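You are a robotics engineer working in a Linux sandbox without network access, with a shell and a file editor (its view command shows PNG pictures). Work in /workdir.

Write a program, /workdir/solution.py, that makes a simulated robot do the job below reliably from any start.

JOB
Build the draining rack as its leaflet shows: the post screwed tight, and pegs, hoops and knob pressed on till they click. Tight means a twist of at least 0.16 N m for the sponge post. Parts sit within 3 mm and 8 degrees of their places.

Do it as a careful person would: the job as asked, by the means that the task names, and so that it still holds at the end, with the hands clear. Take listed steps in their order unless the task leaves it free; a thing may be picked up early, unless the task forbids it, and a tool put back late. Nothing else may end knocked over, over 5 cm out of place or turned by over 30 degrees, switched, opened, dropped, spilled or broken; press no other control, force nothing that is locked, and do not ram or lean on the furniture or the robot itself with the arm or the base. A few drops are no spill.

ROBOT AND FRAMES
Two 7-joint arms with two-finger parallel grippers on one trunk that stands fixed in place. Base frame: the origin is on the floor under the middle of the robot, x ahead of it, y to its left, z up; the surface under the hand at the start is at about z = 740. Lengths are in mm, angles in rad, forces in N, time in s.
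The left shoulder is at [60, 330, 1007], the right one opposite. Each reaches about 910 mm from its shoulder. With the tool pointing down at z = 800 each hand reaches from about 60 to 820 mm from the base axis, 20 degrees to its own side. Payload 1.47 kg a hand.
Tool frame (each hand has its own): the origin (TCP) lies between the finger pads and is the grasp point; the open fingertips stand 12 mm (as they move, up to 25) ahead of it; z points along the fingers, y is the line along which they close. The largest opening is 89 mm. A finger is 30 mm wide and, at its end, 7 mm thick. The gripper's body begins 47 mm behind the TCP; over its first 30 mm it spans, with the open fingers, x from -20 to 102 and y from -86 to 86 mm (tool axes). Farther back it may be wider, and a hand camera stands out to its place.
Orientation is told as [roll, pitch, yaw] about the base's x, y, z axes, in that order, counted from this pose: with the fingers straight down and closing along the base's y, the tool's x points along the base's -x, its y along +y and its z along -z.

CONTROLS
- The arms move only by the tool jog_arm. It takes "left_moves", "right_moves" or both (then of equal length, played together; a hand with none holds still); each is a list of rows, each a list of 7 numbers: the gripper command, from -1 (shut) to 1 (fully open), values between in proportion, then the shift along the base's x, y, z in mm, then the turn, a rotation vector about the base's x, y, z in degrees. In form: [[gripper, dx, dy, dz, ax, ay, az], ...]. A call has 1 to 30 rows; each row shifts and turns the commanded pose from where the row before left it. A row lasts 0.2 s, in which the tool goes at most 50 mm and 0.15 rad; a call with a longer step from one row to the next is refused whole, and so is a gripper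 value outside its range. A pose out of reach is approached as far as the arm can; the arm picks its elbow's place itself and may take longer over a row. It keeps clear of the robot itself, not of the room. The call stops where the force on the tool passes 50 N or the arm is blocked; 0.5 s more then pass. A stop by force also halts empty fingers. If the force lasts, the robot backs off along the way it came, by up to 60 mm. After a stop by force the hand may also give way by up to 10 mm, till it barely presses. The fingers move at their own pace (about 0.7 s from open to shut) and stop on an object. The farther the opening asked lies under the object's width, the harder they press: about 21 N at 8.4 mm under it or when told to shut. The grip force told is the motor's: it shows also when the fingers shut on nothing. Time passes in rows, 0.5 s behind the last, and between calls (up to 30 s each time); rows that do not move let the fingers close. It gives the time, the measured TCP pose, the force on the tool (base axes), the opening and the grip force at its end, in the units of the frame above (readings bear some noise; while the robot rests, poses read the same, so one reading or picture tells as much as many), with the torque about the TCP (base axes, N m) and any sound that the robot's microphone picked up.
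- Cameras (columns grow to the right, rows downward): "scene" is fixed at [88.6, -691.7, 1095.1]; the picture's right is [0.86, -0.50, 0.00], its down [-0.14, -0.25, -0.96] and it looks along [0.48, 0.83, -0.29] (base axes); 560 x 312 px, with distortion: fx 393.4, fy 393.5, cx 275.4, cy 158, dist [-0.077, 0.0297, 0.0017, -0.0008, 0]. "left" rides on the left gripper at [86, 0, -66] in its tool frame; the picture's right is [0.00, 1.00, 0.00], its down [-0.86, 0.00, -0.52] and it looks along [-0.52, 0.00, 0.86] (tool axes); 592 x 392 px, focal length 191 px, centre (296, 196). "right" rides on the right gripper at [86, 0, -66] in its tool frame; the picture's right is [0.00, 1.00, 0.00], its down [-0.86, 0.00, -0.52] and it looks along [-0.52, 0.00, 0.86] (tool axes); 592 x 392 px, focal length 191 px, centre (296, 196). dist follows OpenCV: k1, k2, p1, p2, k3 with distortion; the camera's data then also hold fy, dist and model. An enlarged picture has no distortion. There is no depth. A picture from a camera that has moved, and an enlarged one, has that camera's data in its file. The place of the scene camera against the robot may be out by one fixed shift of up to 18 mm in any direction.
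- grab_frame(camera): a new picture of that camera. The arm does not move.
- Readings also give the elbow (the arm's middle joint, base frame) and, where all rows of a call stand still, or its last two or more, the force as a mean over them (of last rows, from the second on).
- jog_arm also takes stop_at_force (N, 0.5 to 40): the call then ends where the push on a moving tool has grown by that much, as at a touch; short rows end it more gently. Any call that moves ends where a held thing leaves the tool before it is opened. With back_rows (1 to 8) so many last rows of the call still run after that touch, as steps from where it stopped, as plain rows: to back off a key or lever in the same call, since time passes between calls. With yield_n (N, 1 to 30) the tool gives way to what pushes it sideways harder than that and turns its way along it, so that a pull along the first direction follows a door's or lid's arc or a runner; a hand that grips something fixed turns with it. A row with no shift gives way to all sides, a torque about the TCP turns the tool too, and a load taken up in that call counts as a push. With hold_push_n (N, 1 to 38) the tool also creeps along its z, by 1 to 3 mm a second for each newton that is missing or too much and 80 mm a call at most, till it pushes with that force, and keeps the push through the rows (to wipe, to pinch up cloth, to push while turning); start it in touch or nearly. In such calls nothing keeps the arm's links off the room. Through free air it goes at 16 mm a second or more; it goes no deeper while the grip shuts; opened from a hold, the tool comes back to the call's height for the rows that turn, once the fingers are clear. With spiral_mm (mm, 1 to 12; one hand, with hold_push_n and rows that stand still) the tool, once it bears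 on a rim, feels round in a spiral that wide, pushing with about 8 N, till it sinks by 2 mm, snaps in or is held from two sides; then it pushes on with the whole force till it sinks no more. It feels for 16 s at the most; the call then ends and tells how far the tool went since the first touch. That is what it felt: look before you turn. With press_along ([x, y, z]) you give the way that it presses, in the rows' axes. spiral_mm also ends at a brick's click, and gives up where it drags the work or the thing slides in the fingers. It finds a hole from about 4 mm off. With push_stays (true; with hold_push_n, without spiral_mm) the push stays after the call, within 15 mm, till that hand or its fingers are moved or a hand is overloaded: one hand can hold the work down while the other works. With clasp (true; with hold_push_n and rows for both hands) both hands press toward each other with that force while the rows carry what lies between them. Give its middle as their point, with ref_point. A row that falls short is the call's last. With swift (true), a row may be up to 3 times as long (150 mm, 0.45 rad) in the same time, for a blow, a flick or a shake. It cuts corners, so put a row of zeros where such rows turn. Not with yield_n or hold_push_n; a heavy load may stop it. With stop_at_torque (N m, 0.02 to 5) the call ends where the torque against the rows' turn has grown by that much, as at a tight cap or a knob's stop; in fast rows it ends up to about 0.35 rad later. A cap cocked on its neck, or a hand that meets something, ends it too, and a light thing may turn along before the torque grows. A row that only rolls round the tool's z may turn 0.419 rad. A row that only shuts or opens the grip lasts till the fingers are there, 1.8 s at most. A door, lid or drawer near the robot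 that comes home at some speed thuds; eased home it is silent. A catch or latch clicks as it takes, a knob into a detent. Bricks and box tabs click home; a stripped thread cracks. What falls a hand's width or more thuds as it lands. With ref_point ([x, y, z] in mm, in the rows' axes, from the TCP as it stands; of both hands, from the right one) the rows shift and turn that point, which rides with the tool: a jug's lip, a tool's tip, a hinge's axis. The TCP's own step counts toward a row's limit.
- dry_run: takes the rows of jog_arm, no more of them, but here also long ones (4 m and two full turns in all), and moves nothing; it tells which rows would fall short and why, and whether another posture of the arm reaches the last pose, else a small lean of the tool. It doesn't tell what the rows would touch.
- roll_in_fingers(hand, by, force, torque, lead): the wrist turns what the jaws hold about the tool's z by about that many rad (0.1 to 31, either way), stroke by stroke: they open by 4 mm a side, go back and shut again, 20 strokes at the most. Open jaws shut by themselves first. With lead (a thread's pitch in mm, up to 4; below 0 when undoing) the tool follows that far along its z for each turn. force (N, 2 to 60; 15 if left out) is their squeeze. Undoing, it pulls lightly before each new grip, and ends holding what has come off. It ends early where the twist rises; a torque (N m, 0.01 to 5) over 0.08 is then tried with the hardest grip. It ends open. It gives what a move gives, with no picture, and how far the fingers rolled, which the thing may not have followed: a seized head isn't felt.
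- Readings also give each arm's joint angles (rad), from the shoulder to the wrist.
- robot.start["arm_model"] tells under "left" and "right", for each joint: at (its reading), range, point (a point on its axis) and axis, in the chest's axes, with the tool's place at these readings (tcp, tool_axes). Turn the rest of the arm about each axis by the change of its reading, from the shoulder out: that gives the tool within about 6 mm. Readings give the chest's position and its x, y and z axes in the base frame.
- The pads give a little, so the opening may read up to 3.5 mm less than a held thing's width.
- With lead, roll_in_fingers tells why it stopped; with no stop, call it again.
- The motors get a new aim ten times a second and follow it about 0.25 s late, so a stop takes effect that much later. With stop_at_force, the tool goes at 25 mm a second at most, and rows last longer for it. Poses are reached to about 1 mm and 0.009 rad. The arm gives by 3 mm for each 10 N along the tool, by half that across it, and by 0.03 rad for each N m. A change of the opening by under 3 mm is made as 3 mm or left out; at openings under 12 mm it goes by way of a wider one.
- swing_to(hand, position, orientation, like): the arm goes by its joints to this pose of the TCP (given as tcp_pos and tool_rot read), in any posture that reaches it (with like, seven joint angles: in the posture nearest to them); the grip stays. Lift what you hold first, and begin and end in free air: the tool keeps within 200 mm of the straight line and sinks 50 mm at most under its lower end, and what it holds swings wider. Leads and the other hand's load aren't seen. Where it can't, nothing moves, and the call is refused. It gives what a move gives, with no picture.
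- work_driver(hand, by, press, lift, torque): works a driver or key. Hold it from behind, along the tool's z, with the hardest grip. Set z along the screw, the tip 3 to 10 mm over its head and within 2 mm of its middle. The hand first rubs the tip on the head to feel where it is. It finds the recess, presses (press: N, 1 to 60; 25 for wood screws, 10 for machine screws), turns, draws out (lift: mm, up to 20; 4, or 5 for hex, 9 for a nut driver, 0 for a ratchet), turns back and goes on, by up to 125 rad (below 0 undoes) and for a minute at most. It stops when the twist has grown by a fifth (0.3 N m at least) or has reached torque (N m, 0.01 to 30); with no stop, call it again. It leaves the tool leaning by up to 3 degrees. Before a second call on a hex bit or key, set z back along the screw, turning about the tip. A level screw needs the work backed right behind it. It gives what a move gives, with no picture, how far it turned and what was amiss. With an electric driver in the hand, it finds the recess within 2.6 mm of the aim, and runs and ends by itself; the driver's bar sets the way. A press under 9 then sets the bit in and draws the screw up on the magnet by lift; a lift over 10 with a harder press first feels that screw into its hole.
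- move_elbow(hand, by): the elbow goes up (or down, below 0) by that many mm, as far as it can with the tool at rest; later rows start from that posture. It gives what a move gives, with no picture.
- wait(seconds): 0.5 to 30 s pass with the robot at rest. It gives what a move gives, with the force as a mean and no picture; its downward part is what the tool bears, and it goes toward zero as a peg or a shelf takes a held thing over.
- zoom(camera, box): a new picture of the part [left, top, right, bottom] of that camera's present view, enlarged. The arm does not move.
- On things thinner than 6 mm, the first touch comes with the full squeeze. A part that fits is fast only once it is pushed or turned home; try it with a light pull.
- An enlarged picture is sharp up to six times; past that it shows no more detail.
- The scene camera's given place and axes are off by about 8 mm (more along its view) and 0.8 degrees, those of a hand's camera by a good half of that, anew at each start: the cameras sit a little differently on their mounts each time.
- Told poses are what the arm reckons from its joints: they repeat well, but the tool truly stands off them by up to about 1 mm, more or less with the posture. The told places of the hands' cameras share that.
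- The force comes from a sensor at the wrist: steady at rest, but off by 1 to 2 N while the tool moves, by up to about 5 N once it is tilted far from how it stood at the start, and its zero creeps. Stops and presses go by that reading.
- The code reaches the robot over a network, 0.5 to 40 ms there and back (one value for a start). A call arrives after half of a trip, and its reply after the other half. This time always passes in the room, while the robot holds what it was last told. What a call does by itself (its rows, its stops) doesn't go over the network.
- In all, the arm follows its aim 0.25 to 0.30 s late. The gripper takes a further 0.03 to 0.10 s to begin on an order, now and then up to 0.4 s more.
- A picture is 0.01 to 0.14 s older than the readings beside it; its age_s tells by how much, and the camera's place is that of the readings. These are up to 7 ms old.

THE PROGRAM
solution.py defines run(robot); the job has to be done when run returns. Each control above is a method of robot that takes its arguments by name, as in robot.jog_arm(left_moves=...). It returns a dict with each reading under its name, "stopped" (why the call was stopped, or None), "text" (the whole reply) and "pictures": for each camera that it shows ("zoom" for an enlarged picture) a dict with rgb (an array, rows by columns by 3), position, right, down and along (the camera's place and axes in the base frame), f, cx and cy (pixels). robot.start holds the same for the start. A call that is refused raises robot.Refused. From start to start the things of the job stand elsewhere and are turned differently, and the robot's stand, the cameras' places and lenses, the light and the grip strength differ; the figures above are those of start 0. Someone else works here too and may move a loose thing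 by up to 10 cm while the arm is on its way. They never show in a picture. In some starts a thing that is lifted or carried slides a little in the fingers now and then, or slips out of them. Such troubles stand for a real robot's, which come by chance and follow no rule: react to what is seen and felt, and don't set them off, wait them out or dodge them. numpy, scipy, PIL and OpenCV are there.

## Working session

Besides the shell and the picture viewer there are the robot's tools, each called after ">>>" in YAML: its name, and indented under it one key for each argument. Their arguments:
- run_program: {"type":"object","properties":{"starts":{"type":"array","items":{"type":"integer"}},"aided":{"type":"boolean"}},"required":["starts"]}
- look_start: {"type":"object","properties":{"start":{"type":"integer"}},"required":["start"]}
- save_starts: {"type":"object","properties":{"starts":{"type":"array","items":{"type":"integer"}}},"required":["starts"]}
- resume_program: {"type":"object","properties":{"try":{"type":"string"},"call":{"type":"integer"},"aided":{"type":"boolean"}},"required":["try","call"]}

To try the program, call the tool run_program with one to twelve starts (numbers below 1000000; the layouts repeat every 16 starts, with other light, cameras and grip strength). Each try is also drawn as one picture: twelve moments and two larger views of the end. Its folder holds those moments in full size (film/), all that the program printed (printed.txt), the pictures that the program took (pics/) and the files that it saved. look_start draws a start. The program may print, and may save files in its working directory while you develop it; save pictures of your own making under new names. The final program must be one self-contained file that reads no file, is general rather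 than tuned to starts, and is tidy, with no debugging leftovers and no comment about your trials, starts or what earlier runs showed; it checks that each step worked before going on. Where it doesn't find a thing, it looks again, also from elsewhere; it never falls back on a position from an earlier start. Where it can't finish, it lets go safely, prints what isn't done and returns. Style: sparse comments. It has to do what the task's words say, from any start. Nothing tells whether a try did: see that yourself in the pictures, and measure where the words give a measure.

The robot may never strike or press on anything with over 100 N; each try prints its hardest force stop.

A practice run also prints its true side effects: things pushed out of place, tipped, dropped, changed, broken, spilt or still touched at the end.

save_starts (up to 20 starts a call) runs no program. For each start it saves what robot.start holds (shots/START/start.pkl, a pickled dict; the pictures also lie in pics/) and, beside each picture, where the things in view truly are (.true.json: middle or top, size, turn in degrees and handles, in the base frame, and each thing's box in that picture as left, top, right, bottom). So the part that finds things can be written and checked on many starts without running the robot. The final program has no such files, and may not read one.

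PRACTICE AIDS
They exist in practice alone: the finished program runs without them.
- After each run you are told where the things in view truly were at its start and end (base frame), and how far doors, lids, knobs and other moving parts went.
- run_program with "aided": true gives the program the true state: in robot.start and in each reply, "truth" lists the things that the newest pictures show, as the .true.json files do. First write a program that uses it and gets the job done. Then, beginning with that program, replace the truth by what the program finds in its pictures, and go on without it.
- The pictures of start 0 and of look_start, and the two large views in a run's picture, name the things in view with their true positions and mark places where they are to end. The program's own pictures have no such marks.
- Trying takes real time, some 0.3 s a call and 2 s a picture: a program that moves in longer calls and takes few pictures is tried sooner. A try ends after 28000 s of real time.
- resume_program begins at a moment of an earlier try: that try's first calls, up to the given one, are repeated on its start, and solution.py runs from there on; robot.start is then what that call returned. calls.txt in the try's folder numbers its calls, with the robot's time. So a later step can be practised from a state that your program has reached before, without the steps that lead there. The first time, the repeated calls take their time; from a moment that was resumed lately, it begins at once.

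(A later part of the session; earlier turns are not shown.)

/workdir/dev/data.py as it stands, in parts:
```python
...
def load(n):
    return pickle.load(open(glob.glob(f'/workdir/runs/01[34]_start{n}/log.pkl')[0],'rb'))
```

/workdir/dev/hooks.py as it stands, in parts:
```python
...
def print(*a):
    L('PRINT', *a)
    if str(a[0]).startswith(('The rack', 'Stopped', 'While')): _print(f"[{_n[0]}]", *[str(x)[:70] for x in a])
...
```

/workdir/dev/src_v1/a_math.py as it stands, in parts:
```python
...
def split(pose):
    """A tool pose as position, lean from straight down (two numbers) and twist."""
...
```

View /tmp/last0.png

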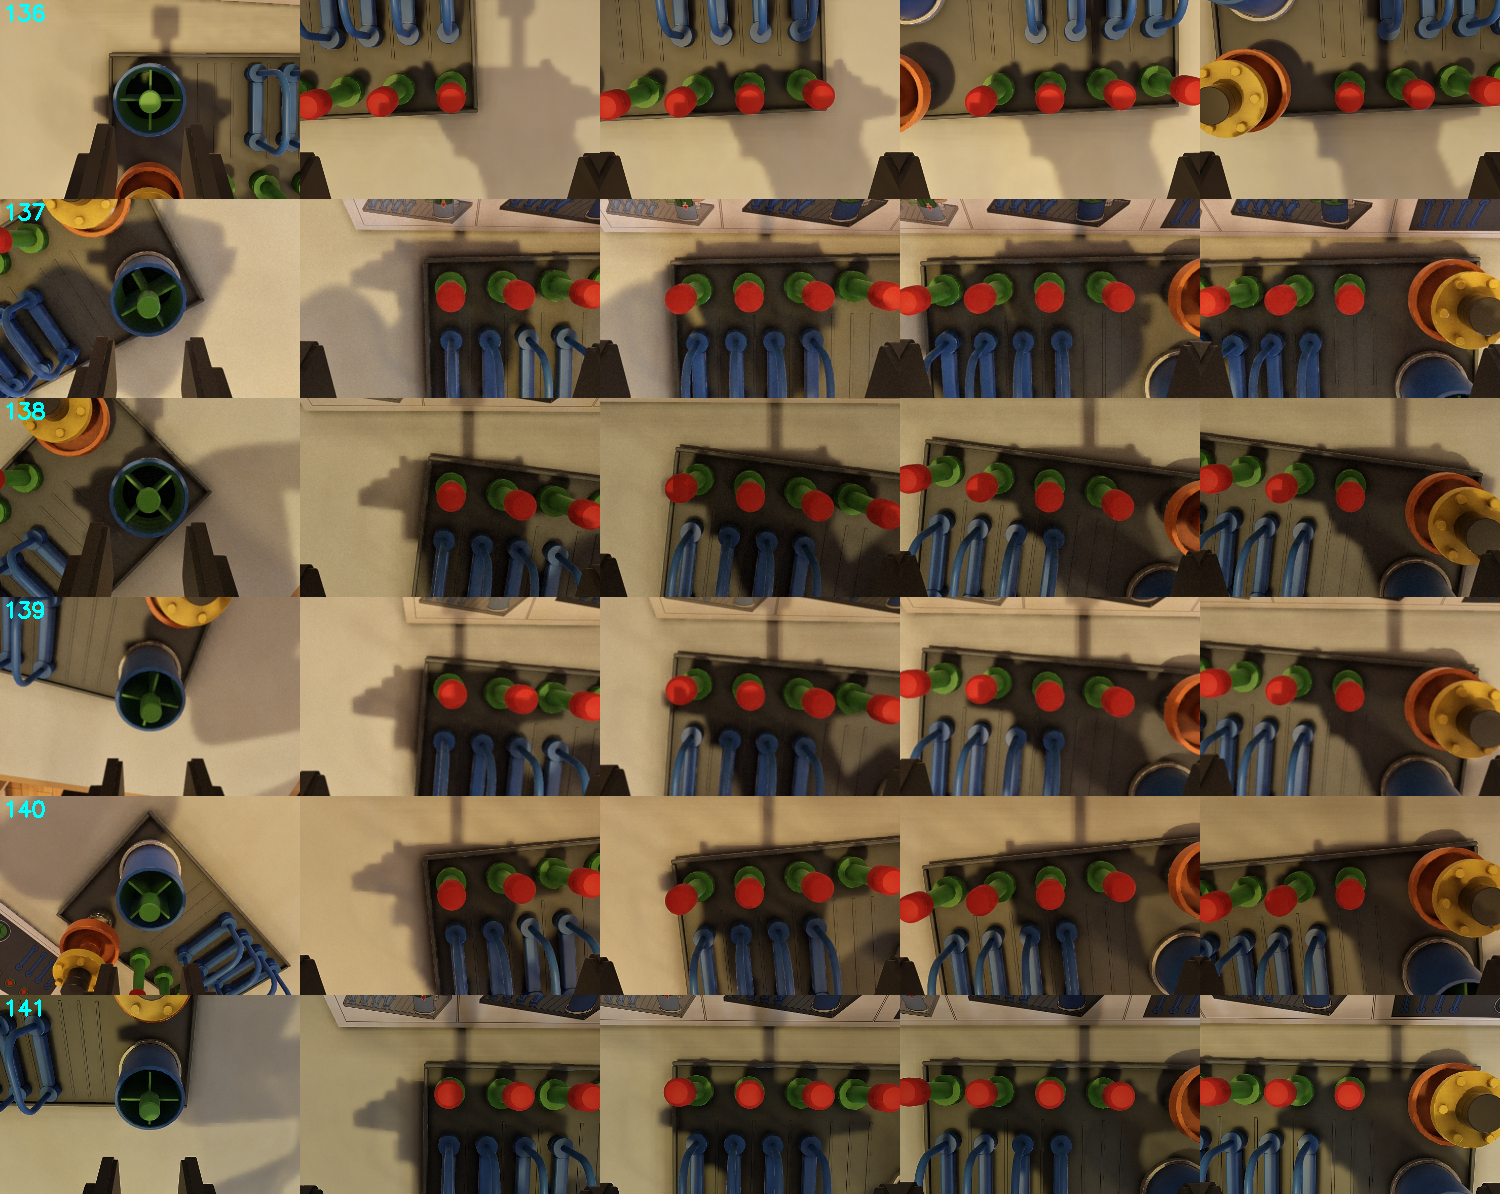

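View /tmp/last1.png

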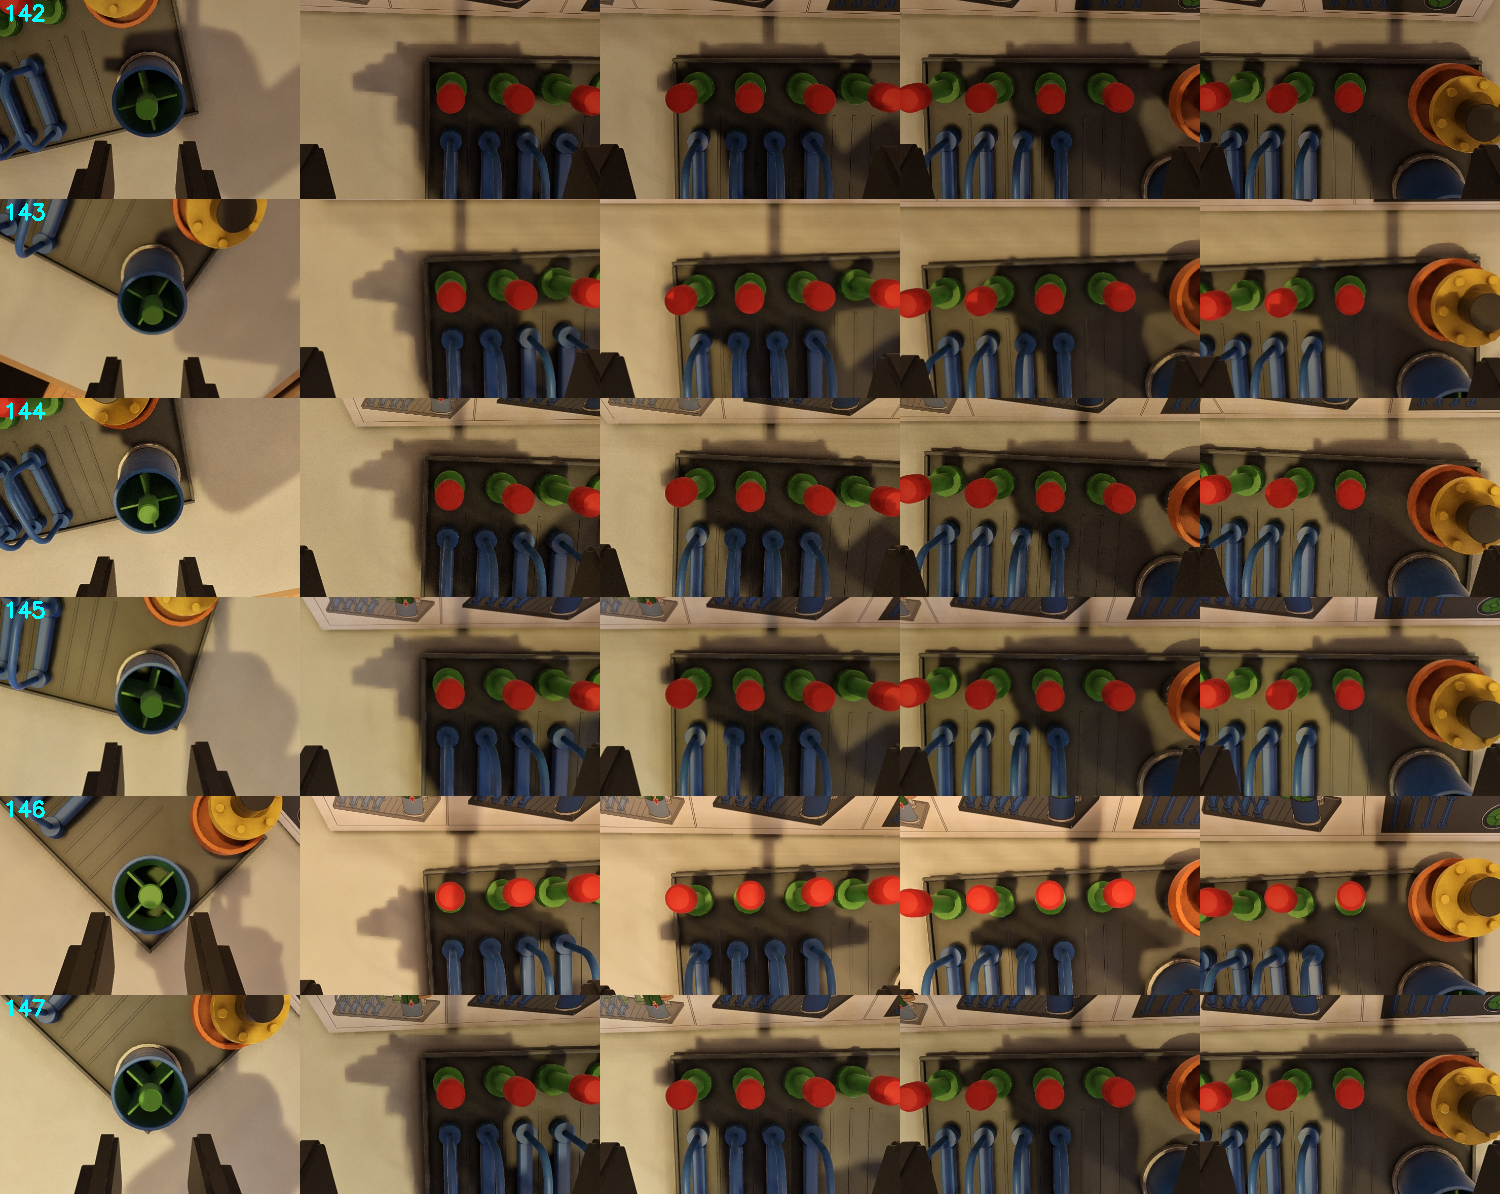

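View /workdir/runs/045_start143/film.png

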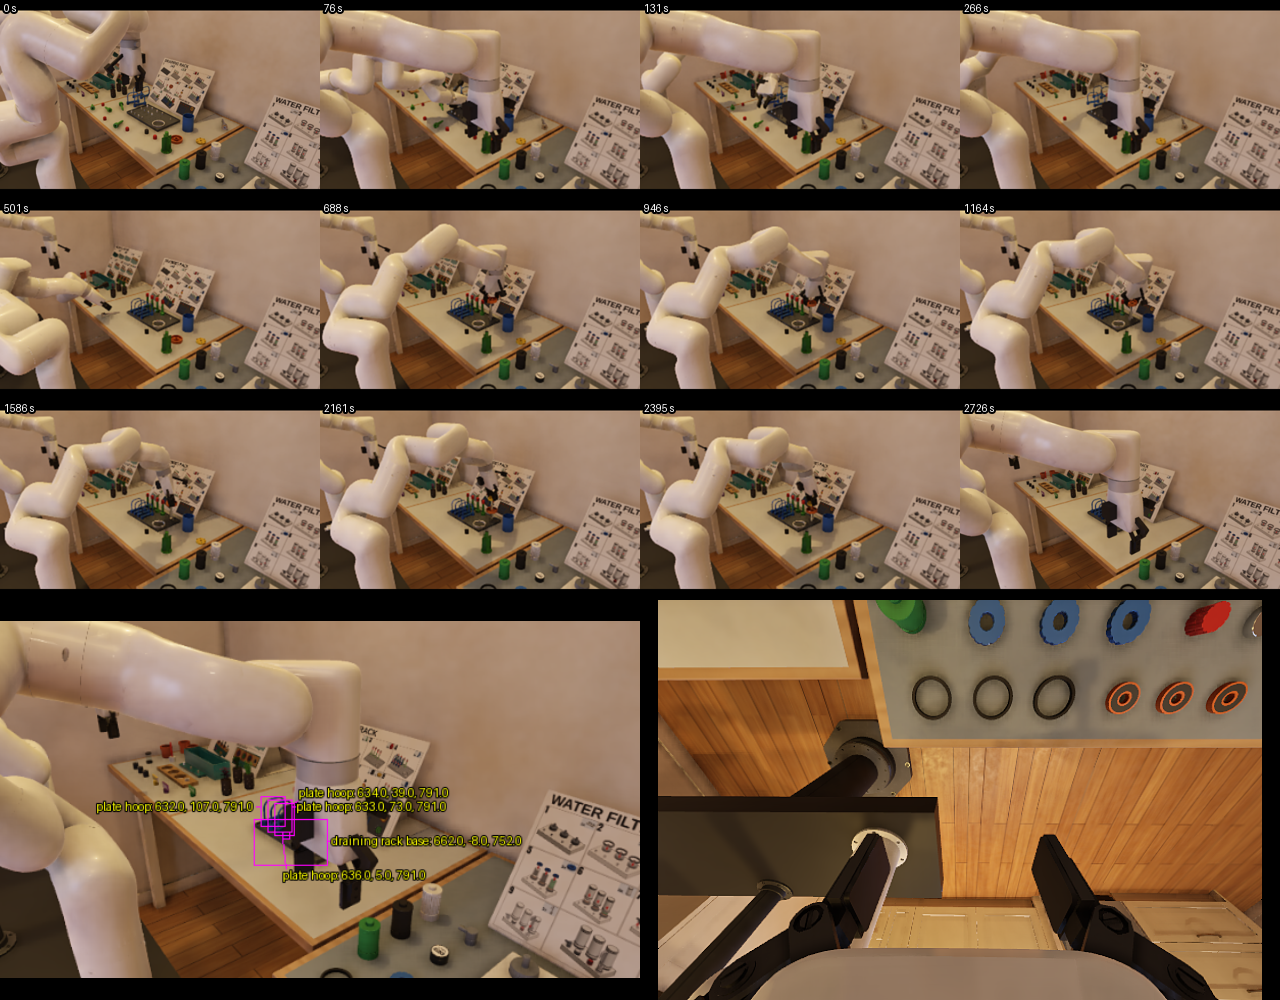

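```bash
cd /workdir && cat dev/pics.py; echo ------; cat dev/plain.py; echo -----; awk '$2>600 && $2<760' runs/045_start143/calls.txt | awk '{printf "%s:%s:%s ", $1,$2,$4} END{print ""}'; ls runs/045_start143/pics | tr '\n' ' ' | cut -c1-6000
```

```text
"""pics.py RUN_startN FROM TO: the pictures of a try between two numbers"""
import sys,glob,cv2,numpy as np,json
d=glob.glob(f'/workdir/runs/{sys.argv[1]}*')[0]; a,b=int(sys.argv[2]),int(sys.argv[3]); step=int(sys.argv[4]) if len(sys.argv)>4 else 1
P=[(int(p.split('/')[-1].split('_')[0]),p) for p in glob.glob(d+'/pics/*.png')]
P=sorted(p for p in P if a<=p[0]<=b)[::step][:36]; ims=[]
for n,p in P:
    im=cv2.resize(cv2.imread(p),(300,199)); cv2.putText(im,str(n),(3,16),0,0.55,(255,255,0),2); ims.append(im)
ims+=[ims[0]*0]*(-len(ims)%6)
cv2.imwrite('/tmp/m.png',np.vstack([np.hstack(ims[k:k+6]) for k in range(0,len(ims),6)]))
------
"""views and a job's knowledge from a try without hooks"""
exec(open('/workdir/dev/env.py').read())
import json
def plain_views(run,arms,nums,side=None):
    V=[]
    for n in nums:
        p=glob.glob(f'{rundir(run)}/pics/{n:03d}_*.png')[0]; j=json.load(open(p[:-3]+'json')); j['rgb']=cv2.imread(p)[...,::-1].copy()
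        s=p.split('_')[-1][:-4]; v=View(arms[side if s=='zoom' else s],j); v.call=n; V.append(v)
    return V
def plain_nums(run): return sorted({int(p.split('/')[-1].split('_')[0]) for p in glob.glob(rundir(run)+'/pics/*.png')})[1:]
def plain_job(run):
    arms={s:FakeArm(s) for s in('left','right')}
    j=Job.__new__(Job); j.arms=list(arms.values()); j.loose=[]; j.fitted=[]; j.hold=None; j.misses=[]; j.found=j.lost=None
    j.survey=lambda z:plain_views(run,arms,plain_nums(run)[:12]); j.get_bearings(); return j,arms
-----
610:600.1:jog_arm 611:601.5:jog_arm 612:602.3:jog_arm 613:605.6:jog_arm 614:606.4:jog_arm 615:607.3:jog_arm 616:608.4:wait 617:611.9:jog_arm 618:612.9:wait 619:614.3:jog_arm 620:615.1:jog_arm 621:618.4:jog_arm 622:619.1:jog_arm 623:620.1:jog_arm 624:621.1:wait 625:624.7:jog_arm 626:625.7:wait 627:626.7:jog_arm 628:627.5:jog_arm 629:627.5:dry_run 630:628.5:jog_arm 631:628.5:dry_run 632:629.5:jog_arm 633:630.6:wait 634:630.6:zoom 635:631.2:dry_run 636:636.4:jog_arm 637:637.5:wait 638:637.5:zoom 639:637.8:dry_run 640:638.5:jog_arm 641:643.8:jog_arm 642:644.8:wait 643:646.0:jog_arm 644:647.0:jog_arm 645:648.0:wait 646:649.0:jog_arm 647:650.0:wait 648:650.9:jog_arm 649:652.0:wait 650:652.9:jog_arm 651:654.0:wait 652:654.9:jog_arm 653:656.0:wait 654:656.9:jog_arm 655:658.0:wait 656:658.9:jog_arm 657:660.0:wait 658:660.9:jog_arm 659:662.0:wait 660:662.9:jog_arm 661:663.0:dry_run 662:664.3:jog_arm 663:664.4:dry_run 664:665.5:jog_arm 665:666.7:wait 666:666.7:zoom 667:667.4:dry_run 668:669.8:jog_arm 669:670.9:wait 670:670.9:zoom 671:671.0:dry_run 672:672.0:jog_arm 673:672.1:dry_run 674:673.3:jog_arm 675:674.4:jog_arm 676:676.0:jog_arm 677:676.1:dry_run 678:679.5:jog_arm 679:680.6:wait 680:680.6:zoom 681:680.8:dry_run 682:681.9:jog_arm 683:682.7:jog_arm 684:683.8:wait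 685:683.8:zoom 686:684.6:jog_arm 687:685.4:jog_arm 688:687.0:jog_arm 689:687.8:jog_arm 690:688.6:jog_arm 691:689.4:jog_arm 692:690.1:jog_arm 693:690.9:jog_arm 694:691.7:jog_arm 695:692.5:jog_arm 696:693.2:jog_arm 697:694.0:jog_arm 698:694.8:jog_arm 699:695.5:jog_arm 700:696.5:jog_arm 701:697.5:jog_arm 702:697.5:dry_run 703:698.5:jog_arm 704:699.2:jog_arm 705:700.4:wait 706:700.4:zoom 707:701.2:jog_arm 708:701.9:jog_arm 709:705.2:jog_arm 710:706.0:jog_arm 711:706.8:jog_arm 712:707.6:jog_arm 713:708.5:jog_arm 714:709.5:jog_arm 715:709.5:dry_run 716:710.5:jog_arm 717:711.2:jog_arm 718:712.4:wait 719:712.4:zoom 720:713.2:jog_arm 721:714.0:jog_arm 722:715.5:jog_arm 723:716.3:jog_arm 724:717.1:jog_arm 725:717.8:jog_arm 726:718.6:jog_arm 727:719.4:jog_arm 728:720.1:jog_arm 729:720.9:jog_arm 730:721.7:jog_arm 731:722.5:jog_arm 732:723.2:jog_arm 733:724.0:jog_arm 734:725.0:jog_arm 735:726.5:jog_arm 736:726.6:dry_run 737:728.4:jog_arm 738:729.2:jog_arm 739:730.3:wait 740:730.3:zoom 741:731.1:jog_arm 742:732.1:jog_arm 743:733.8:jog_arm 744:734.6:jog_arm 745:735.4:jog_arm 746:736.1:jog_arm 747:736.9:jog_arm 748:737.7:jog_arm 749:738.5:jog_arm 750:739.2:jog_arm 751:740.0:jog_arm 752:740.8:jog_arm 753:741.5:jog_arm 754:742.5:jog_arm 755:743.4:jog_arm 756:743.5:dry_run 757:744.5:jog_arm 758:745.2:jog_arm 759:746.3:wait 760:746.4:zoom 761:747.2:jog_arm 762:747.9:jog_arm 763:750.3:jog_arm 764:751.1:jog_arm 765:751.9:jog_arm 766:752.6:jog_arm 767:753.4:jog_arm 768:754.2:jog_arm 769:755.0:jog_arm 770:755.7:jog_arm 771:756.7:jog_arm 772:757.5:jog_arm 773:758.2:jog_arm 774:759.0:jog_arm 775:759.8:jog_arm 
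000_left.json 000_left.png 000_right.json 000_right.png 000_scene.json 000_scene.png 004_left.json 004_left.png 006_right.json 006_right.png 010_left.json 010_left.png 012_right.json 012_right.png 015_left.json 015_left.png 018_right.json 018_right.png 021_left.json 021_left.png 023_right.json 023_right.png 027_left.json 027_left.png 029_right.json 029_right.png 033_left.json 033_left.png 035_right.json 035_right.png 044_zoom.json 044_zoom.png 055_zoom.json 055_zoom.png 061_zoom.json 061_zoom.png 089_zoom.json 089_zoom.png 093_zoom.json 093_zoom.png 1027_zoom.json 1027_zoom.png 1057_zoom.json 1057_zoom.png 105_zoom.json 105_zoom.png 1062_zoom.json 1062_zoom.png 1092_zoom.json 1092_zoom.png 110_zoom.json 110_zoom.png 1123_zoom.json 1123_zoom.png 1161_zoom.json 1161_zoom.png 1178_zoom.json 1178_zoom.png 1208_zoom.json 1208_zoom.png 1239_zoom.json 1239_zoom.png 1269_zoom.json 1269_zoom.png 1283_zoom.json 1283_zoom.png 1298_zoom.json 1298_zoom.png 1313_zoom.json 1313_zoom.png 1332_zoom.json 1332_zoom.png 1352_zoom.json 1352_zoom.png 1372_zoom.json 1372_zoom.png 138_zoom.json 138_zoom.png 1401_zoom.json 1401_zoom.png 1415_zoom.json 1415_zoom.png 1436_zoom.json 1436_zoom.png 143_zoom.json 143_zoom.png 1459_zoom.json 1459_zoom.png 1498_zoom.json 1498_zoom.png 1519_zoom.json 1519_zoom.png 1532_zoom.json 1532_zoom.png 1542_zoom.json 1542_zoom.png 1547_zoom.json 1547_zoom.png 154_zoom.json 154_zoom.png 1560_zoom.json 1560_zoom.png 1574_zoom.json 1574_zoom.png 1595_zoom.json 1595_zoom.png 159_zoom.json 159_zoom.png 1617_zoom.json 1617_zoom.png 1647_zoom.json 1647_zoom.png 1676_zoom.json 1676_zoom.png 1704_zoom.json 1704_zoom.png 1710_zoom.json 1710_zoom.png 1740_zoom.json 1740_zoom.png 1754_zoom.json 1754_zoom.png 1791_zoom.json 1791_zoom.png 1811_zoom.json 1811_zoom.png 1824_zoom.json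 1824_zoom.png 1853_zoom.json 1853_zoom.png 185_zoom.json 185_zoom.png 1881_zoom.json 1881_zoom.png 1886_zoom.json 1886_zoom.png 190_zoom.json 190_zoom.png 1916_zoom.json 1916_zoom.png 1929_zoom.json 1929_zoom.png 1951_zoom.json 1951_zoom.png 1986_zoom.json 1986_zoom.png 2018_zoom.json 2018_zoom.png 201_zoom.json 201_zoom.png 2041_zoom.json 2041_zoom.png 2055_zoom.json 2055_zoom.png 2068_zoom.json 2068_zoom.png 206_zoom.json 206_zoom.png 2106_zoom.json 2106_zoom.png 2121_zoom.json 2121_zoom.png 2160_zoom.json 2160_zoom.png 2173_zoom.json 2173_zoom.png 2187_zoom.json 2187_zoom.png 2225_zoom.json 2225_zoom.png 2264_zoom.json 2264_zoom.png 2284_zoom.json 2284_zoom.png 2297_zoom.json 2297_zoom.png 2327_zoom.json 2327_zoom.png 232_zoom.json 232_zoom.png 2357_zoom.json 2357_zoom.png 2368_zoom.json 2368_zoom.png 236_zoom.json 236_zoom.png 2378_zoom.json 2378_zoom.png 2383_zoom.json 2383_zoom.png 2415_zoom.json 2415_zoom.png 2419_zoom.json 2419_zoom.png 2423_zoom.json 2423_zoom.png 2433_zoom.json 2433_zoom.png 2438_zoom.json 2438_zoom.png 2452_zoom.json 2452_zoom.png 2466_zoom.json 2466_zoom.png 247_zoom.json 247_zoom.png 2480_zoom.json 2480_zoom.png 2495_zoom.json 2495_zoom.png 2515_zoom.json 2515_zoom.png 252_zoom.json 252_zoom.png 2536_zoom.json 2536_zoom.png 2548_zoom.json 2548_zoom.png 2553_zoom.json 2553_zoom.png 2574_zoom.json 2574_zoom.png 2587_zoom.json 2587_zoom.png 2601_zoom.json 2601_zoom.png 2622_zoom.json 2622_zoom.png 2637_zoom.json 2637_zoom.png 2659_zoom.json 2659_zoom.png 2672_zoom.json 2672_zoom.png 2677_zoom.json 2677_zoom.png 268_zoom.json 268_zoom.png 2699_zoom.json 2699_zoom.png 2712_zoom.json 2712_zoom.png 2725_zoom.json 2725_zoom.png 2739_zoom.json 2739_zoom.png 273_zoom.json 273_zoom.png 2760_zoom.json 2760_zoom.png 2778_zoom.json 2778_zoom.png 2801_zoom.json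 2801_zoom.png 2815_zoom.json 2815_zoom.png 2828_zoom.json 2828_zoom.png 283_zoom.json 283_zoom.png 2842_zoom.json 2842_zoom.png 2856_zoom.json 2856_zoom.png 2870_zoom.json 2870_zoom.png 2883_zoom.json 2883_zoom.png 288_zoom.json 288_zoom.png 2897_zoom.json 2897_zoom.png 2919_zoom.json 2919_zoom.png 2933_zoom.json 2933_zoom.png 2946_zoom.json 2946_zoom.png 2961_zoom.json 2961_zoom.png 2976_zoom.json 2976_zoom.png 2986_zoom.json 2986_zoom.png 2996_zoom.json 2996_zoom.png 3001_zoom.json 3001_zoom.png 3025_zoom.json 3025_zoom.png 3029_zoom.json 3029_zoom.png 3039_zoom.json 3039_zoom.png 3044_zoom.json 3044_zoom.png 3058_zoom.json 3058_zoom.png 3072_zoom.json 3072_zoom.png 3087_zoom.json 3087_zoom.png 308_zoom.json 308_zoom.png 3113_zoom.json 3113_zoom.png 3117_zoom.json 3117_zoom.png 3128_zoom.json 3128_zoom.png 3133_zoom.json 3133_zoom.png 313_zoom.json 313_zoom.png 3148_zoom.json 3148_zoom.png 3152_zoom.json 3152_zoom.png 3162_zoom.json 3162_zoom.png 3167_zoom.json 3167_zoom.png 3183_zoom.json 3183_zoom.png 3187_zoom.json 3187_zoom.png 3191_zoom.json 3191_zoom.png 3195_zoom.json 3195_zoom.png 3199_zoom.json 3199_zoom.png 323_zoom.json 323_zoom.png 329_zoom.json 329_zoom.png 345_zoom.json 345_zoom.png 350_zoom.json 350_zoom.png 360_zoom.json 360_zoom.png 365_zoom.json 365_zoom.png 382_zoom.json 382_zoom.png 386_zoom.json 386_zoom.png 397_zoom.json 397_zoom.png 402_zoom.json 402_zoom.png 424_zoom.json 424_zoom.png 428_zoom.json 428_zoom.png 439_zoom.json 439_zoom.png 444_zoom.json 444_zoom.png 469_zoom.json 469_zoom.png 473_zoom.json 473_zoom.png 483_zoom.json 483_zoom.png 489_zoom.json 489_zoom.png 510_zoom.json 510_zoom.png 515_zoom.json 515_zoom.png 525_zoom.json 525_zoom.png 530_zoom.json 530_zoom.png 556_zoom.json 556_zoom.png 564_zoom.json 564_zoom.png 574_zoom.json 574_zoom.png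 590_zoom.json 590_zoom.png 601_zoom.json 601_zoom.png 614_zoom.json 614_zoom.png 628_zoom.json 628_zoom.png 633_zoom.json 633_zoom.png 682_zoom.json 682_zoom.png 686_zoom.json 686_zoom.png 715_zoom.json 715_zoom.png 719_zoom.json 719_zoom.png 729_zoom.json 729_zoom.png 734_zoom.json 734_zoom.png 756_zoom.json 756_zoom.png 769_zoom.json 769_zoom.png 791_zoom.json 791_zoom.png 811_zoom.json 811_zoom.png 847_zoom.json 847_zoom.png 874_zoom.json 874_zoom.png 889_zoom.json 889_zoom.png 894_zoom.json 894_zoom.png 924_zoom.json 924_zoom.png 939_zoom.json 939_zoom.png 952_zoom
```

```bash
cd /workdir && sed -n 95,235p src/c_arm.py; grep -n "Seat(" src/b_shapes.py
```

```text
            wrists.append(pivots[:, 4])
        return joints, room, np.stack(wrists, 1)

    def course(self, goals):
        """Where the tool is and its change to some goal poses, twisting the way round that the last joint allows."""
        start = split(self.pose)
        change = split(goals) - start
        bearings = [np.arctan2(*(apply(pose, -150 * Z) - self.pivots[0])[..., 1::-1].T) for pose in (self.pose, goals)]
        roll = self.roll + bearings[0] - bearings[1]
        change[..., 5] = wrap(roll + change[..., 5]) - roll
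        return start, change

    def strain(self, goals, terrain, least=0.08):
        """A cost for coming down on each goal from above; infinite where the joints, the wrist or the elbow have no room."""
        start, change = self.course(shift(z=110) @ goals)
        paths = join(start + change[:, None] * np.linspace(0, 1, 9)[1:, None])
        joints = self.follow(paths[:, :-1], self.read("joint angles"))[0]
        joints, room, wrists = self.follow(np.stack([paths[:, -1], shift(z=55) @ goals, goals], 1), joints)
        over, elbow = -terrain.depth(wrists, "wrist"), self.forward(joints)[2][:, 3, 2]
        cost = 3 * np.maximum(0.4 - room, 0) + 0.06 * abs(change[:, 5]) + ramp(over, 75, 52)
        return np.where((room > least) & (over > 52) & (elbow > TABLE + 205), cost, np.inf)

    def line(self, goal, rows=1):
        start, change = self.course(goal)
        return join(start + change * np.linspace(0, 1, max(rows, int(duration(change)) + 1) + 1)[:, None])

    def rows(self, path):
        if len(path) < 2:
            return []
        steps = np.hstack([np.diff(path[:, :3, 3], axis=0), np.degrees(turn_between(path[:-1], path[1:]))])
        return [[self.asked / 44.5 - 1, *step] for step in steps.tolist()]

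    def rolls(self, to):
        """Rows that only roll the wrist, until its last joint stands at this angle."""
        count = int(abs(to - self.roll) / ROW_ROLL) + 1
        return self.rows(self.pose @ turn(Z, np.degrees(np.linspace(0, self.roll - to, count + 1))))

    def call(self, name, **arguments):
        try:
            reply = getattr(self.robot, name)(**arguments)
        except self.robot.Refused as refusal:
            raise Trouble(f"{name} was refused: {refusal}") from None
        self.readings.update(reply)
        heard = str(reply.get("heard"))
        self.clicks += heard.count("snap") - heard.count("pop")
        return reply

    def jog(self, rows, **options):
        """Plays rows and tells why they were stopped, if they were."""
        for first in range(0, len(rows), 30):
            stopped = self.call("jog_arm", **{f"{self.side}_moves": rows[first:first + 30]}, **options)["stopped"]
            if stopped:
                return stopped
        return None

    def reaches(self, path):
        """Whether the arm would get to the end of a path, if need be after lifting its elbow."""
        rows = self.rows(path[np.unique(np.linspace(0, len(path) - 1, 25).round().astype(int))])

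        def falls_short():
            return bool(rows) and f" {len(rows)} (" in self.call("dry_run", **{f"{self.side}_moves": rows})["text"]

        if not falls_short():
            return True
        self.call("move_elbow", hand=self.side, by=300)
        return not falls_short()

    def move(self, goal, rows=1, **options):
        return self.jog(self.rows(self.line(goal, rows)), **options)

    @property
    def parking(self):
        return join(np.array([310, 520 * self.outward, 1000, 0, 0, np.pi]))

    @property
    def rested(self):
        return abs(self.read("joint angles") - RESTING)[:6].max() < 0.6

    def rest(self):
        """Swings the arm through free air into its resting posture."""
        if not self.rested:
            with suppress(Trouble):
                self.call("swing_to", hand=self.side, position=self.parking[:3, 3].tolist(), orientation=[0, 0, np.pi], like=RESTING)

    def grip(self, opening):
        self.asked = float(np.clip(opening, 0, 89))
        self.move(self.pose)

    def lower(self, by, force, step=2.0):
        """Goes straight down until the push has grown by this force; tells whether it has."""
        goal, self.idle = shift(z=-by) @ self.pose, self.read("contact_force")
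        touched = self.move(goal, int(by / step) + 1, stop_at_force=force)
        short = (self.pose - goal)[2, 3]
        if not touched and short > 3:       # the arm's aim now lies below the tool
            self.move(shift(z=short) @ self.pose)
        return bool(touched)

    def bear(self, force, depth):
        """Pushes down step by step, giving way to the sides, up to a force, a depth or a click; then eases off."""
        start, sent, clicks = self.pose, np.zeros(6), self.clicks
        for _ in range(int(force + depth) // 2 + 4):
            excess = self.read("contact_force") - self.idle - (force + 1) * Z
            if self.clicks > clicks or excess[2] > -1 or (start - self.pose)[2, 3] > depth:
                break
            step = np.r_[np.clip(excess * (0.35, 0.35, 0.8), -2.5, 2.5), np.degrees(turn_between(self.pose, start))]
            if self.jog([[self.asked / 44.5 - 1, *step.tolist()]]):
                return
            sent += step
        gone = np.r_[(self.pose - start)[:3, 3], np.degrees(turn_between(start, self.pose))]
        self.jog([[self.asked / 44.5 - 1, *((gone - sent) / 2).tolist()]] * 2)

    def twist(self, point):
        """The torque (N m) that the hand feels about the upright line through a point."""
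        self.call("wait", seconds=0.5)
        return self.read("ft_torque")[2] + np.cross(self.pose[:3, 3] - point, self.read("contact_force"))[2] / 1000

    def look(self, points=None, margin=0):
        """A picture from this hand; given some points, an enlarged one of them and of what lies within a margin of them."""
        self.call("wait", seconds=0.6)      # the arm sways a little after a move
        if points is None:
            view = View(self, self.call("grab_frame", camera=self.side)["pictures"][self.side])
        else:
            seen, size = apply(inv(self.pose @ LENS @ self.mount), points), np.array(self.lens["rgb"].shape[1::-1])
            scale = self.lens["f"] / np.maximum(seen[:, 2:], 40)
            low, high = ((seen[:, :2] - margin) * scale).min(0), ((seen[:, :2] + margin) * scale).max(0)
            half = size / 2 * np.clip(((high - low) / size).max(), 0.3, 1)
            centre = np.clip((low + high + size) / 2, half, size - half)
            view = View(self, self.call("zoom", camera=self.side, box=np.r_[centre - half, centre + half].tolist())["pictures"]["zoom"])
        tool, told = view.told @ inv(LENS), self.told
        self.drift = frame(tool[:3, :3] @ told[:3, :3].T, (tool - told)[:3, 3])
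        return view


def move_both(arms, goals):
    count = max(len(arm.line(goal)) - 1 for arm, goal in zip(arms, goals))
    rows = {f"{arm.side}_moves": arm.rows(arm.line(goal, count)) for arm, goal in zip(arms, goals)}
    for first in range(0, count, 30):
        if arms[0].call("jog_arm", **{name: moves[first:first + 30] for name, moves in rows.items()})["stopped"]:
            return


135:STEPS = ([Seat(PEG, shift(x, y, FLOOR), 11.5, True) for x, y in PEG_STUDS]
136:         + [Seat(TIP, shift(x, y, 83), 11) for x, y in PEG_STUDS]
137:         + [Seat(HOOP, shift(x, y, FLOOR), 10, True) for x, y in HOOP_STUDS]
138:         + [Seat(POST, shift(*POST_STUD, FLOOR), 12), Seat(DISH, shift(*POST_STUD, 62), 62),
139:            Seat(HANGER, shift(*POST_STUD, 104), 20), Seat(KNOB, shift(*POST_STUD, 113), 11, True),
140:            Seat(BEAKER, shift(*RING, FLOOR), 9.2), Seat(DIVIDER, shift(*RING, 16) @ turn(Z, 45), 76)])
```

```bash
cd /workdir && python3 dev/pics.py 045_start143 590 1320 && python3 - <<'E'
import glob,json,numpy as np
P=sorted((int(p.split('/')[-1].split('_')[0]),p) for p in glob.glob('/workdir/runs/045_start143/pics/*.json'))
for n,p in P:
    if 590<=n<=3030:
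        j=json.load(open(p))
        if n==590: print({k:(v if k!='rgb' else 0) for k,v in j.items()})
        print(n,np.round(j['position'],1).tolist(),np.round(j['along'],2).tolist()) if (n<1000 or 2300<n<2500 or n>2940) else None
E
```

```text
{'position': [621.3, 174.7, 864.5], 'right': [-0.0044, -1.0, -0.0022], 'down': [-0.454, 0.0, 0.891], 'along': [-0.891, 0.0049, -0.454], 'f': 395.7, 'cx': 293.2, 'cy': 339.9, 'age_s': 0.045}
590 [621.3, 174.7, 864.5] [-0.89, 0.0, -0.45]
601 [458.9, -4.6, 908.5] [0.56, -0.0, -0.83]
614 [587.7, -7.1, 974.7] [-0.52, -0.0, -0.86]
628 [617.2, -79.0, 926.7] [0.51, -0.1, -0.86]
633 [628.8, -81.1, 919.7] [0.51, -0.09, -0.86]
682 [655.8, -168.4, 1025.0] [0.3, 0.42, -0.86]
686 [709.2, -96.8, 1015.2] [0.13, 0.08, -0.99]
715 [713.5, -98.0, 1060.5] [0.15, 0.05, -0.99]
719 [720.2, -287.5, 897.5] [-0.69, 0.18, -0.7]
729 [686.1, -230.0, 997.3] [0.16, 0.71, -0.69]
734 [690.1, -196.9, 947.2] [0.16, 0.71, -0.69]
756 [690.8, -196.7, 946.3] [0.15, 0.7, -0.7]
769 [690.7, -197.0, 946.0] [0.16, 0.7, -0.7]
791 [691.1, -196.0, 944.7] [0.15, 0.71, -0.69]
811 [691.4, -197.3, 942.8] [0.15, 0.71, -0.68]
847 [690.3, -195.1, 943.9] [0.16, 0.71, -0.69]
874 [690.7, -197.1, 942.1] [0.15, 0.72, -0.68]
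889 [681.5, -236.7, 993.9] [0.16, 0.73, -0.66]
894 [690.2, -198.7, 939.8] [0.16, 0.73, -0.67]
924 [689.8, -198.9, 938.5] [0.16, 0.74, -0.65]
939 [691.1, -200.6, 937.8] [0.16, 0.74, -0.65]
952 [689.8, -199.4, 938.1] [0.17, 0.74, -0.65]
968 [689.1, -199.0, 937.6] [0.17, 0.74, -0.65]
999 [689.4, -199.6, 939.0] [0.16, 0.74, -0.66]
2327 [758.7, -147.1, 989.9] [-0.18, 0.19, -0.97]
2357 [534.9, 36.6, 868.2] [-0.18, 0.2, -0.96]
2368 [472.2, 102.9, 952.0] [0.17, -0.17, -0.97]
2378 [667.6, -105.2, 1049.6] [0.24, 0.0, -0.97]
2383 [728.1, -101.5, 1012.8] [0.24, 0.01, -0.97]
2415 [694.9, -103.8, 1029.0] [0.24, 0.02, -0.97]
2419 [743.5, -338.6, 944.2] [-0.28, 0.0, -0.96]
2423 [742.0, -333.6, 943.1] [-0.28, -0.03, -0.96]
2433 [770.0, -113.7, 1048.8] [-0.27, 0.06, -0.96]
2438 [780.4, -115.9, 991.3] [-0.28, 0.06, -0.96]
2452 [776.8, -115.4, 993.6] [-0.24, 0.05, -0.97]
2466 [778.1, -116.3, 991.2] [-0.25, 0.05, -0.97]
2480 [778.6, -115.9, 991.3] [-0.26, 0.05, -0.97]
2495 [779.4, -116.6, 990.0] [-0.26, 0.05, -0.96]
2946 [780.1, -119.3, 988.1] [-0.28, 0.07, -0.96]
2961 [778.0, -118.7, 989.1] [-0.28, 0.07, -0.96]
2976 [557.1, 73.2, 867.1] [-0.28, 0.0, -0.96]
2986 [544.1, 59.7, 943.6] [-0.27, 0.07, -0.96]
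2996 [761.0, -74.9, 1049.3] [-0.23, -0.14, -0.96]
3001 [771.6, -68.7, 990.9] [-0.24, -0.15, -0.96]
3025 [753.6, -76.8, 1039.2] [-0.2, -0.13, -0.97]
3029 [582.7, -92.2, 950.5] [-0.24, -0.14, -0.96]
```

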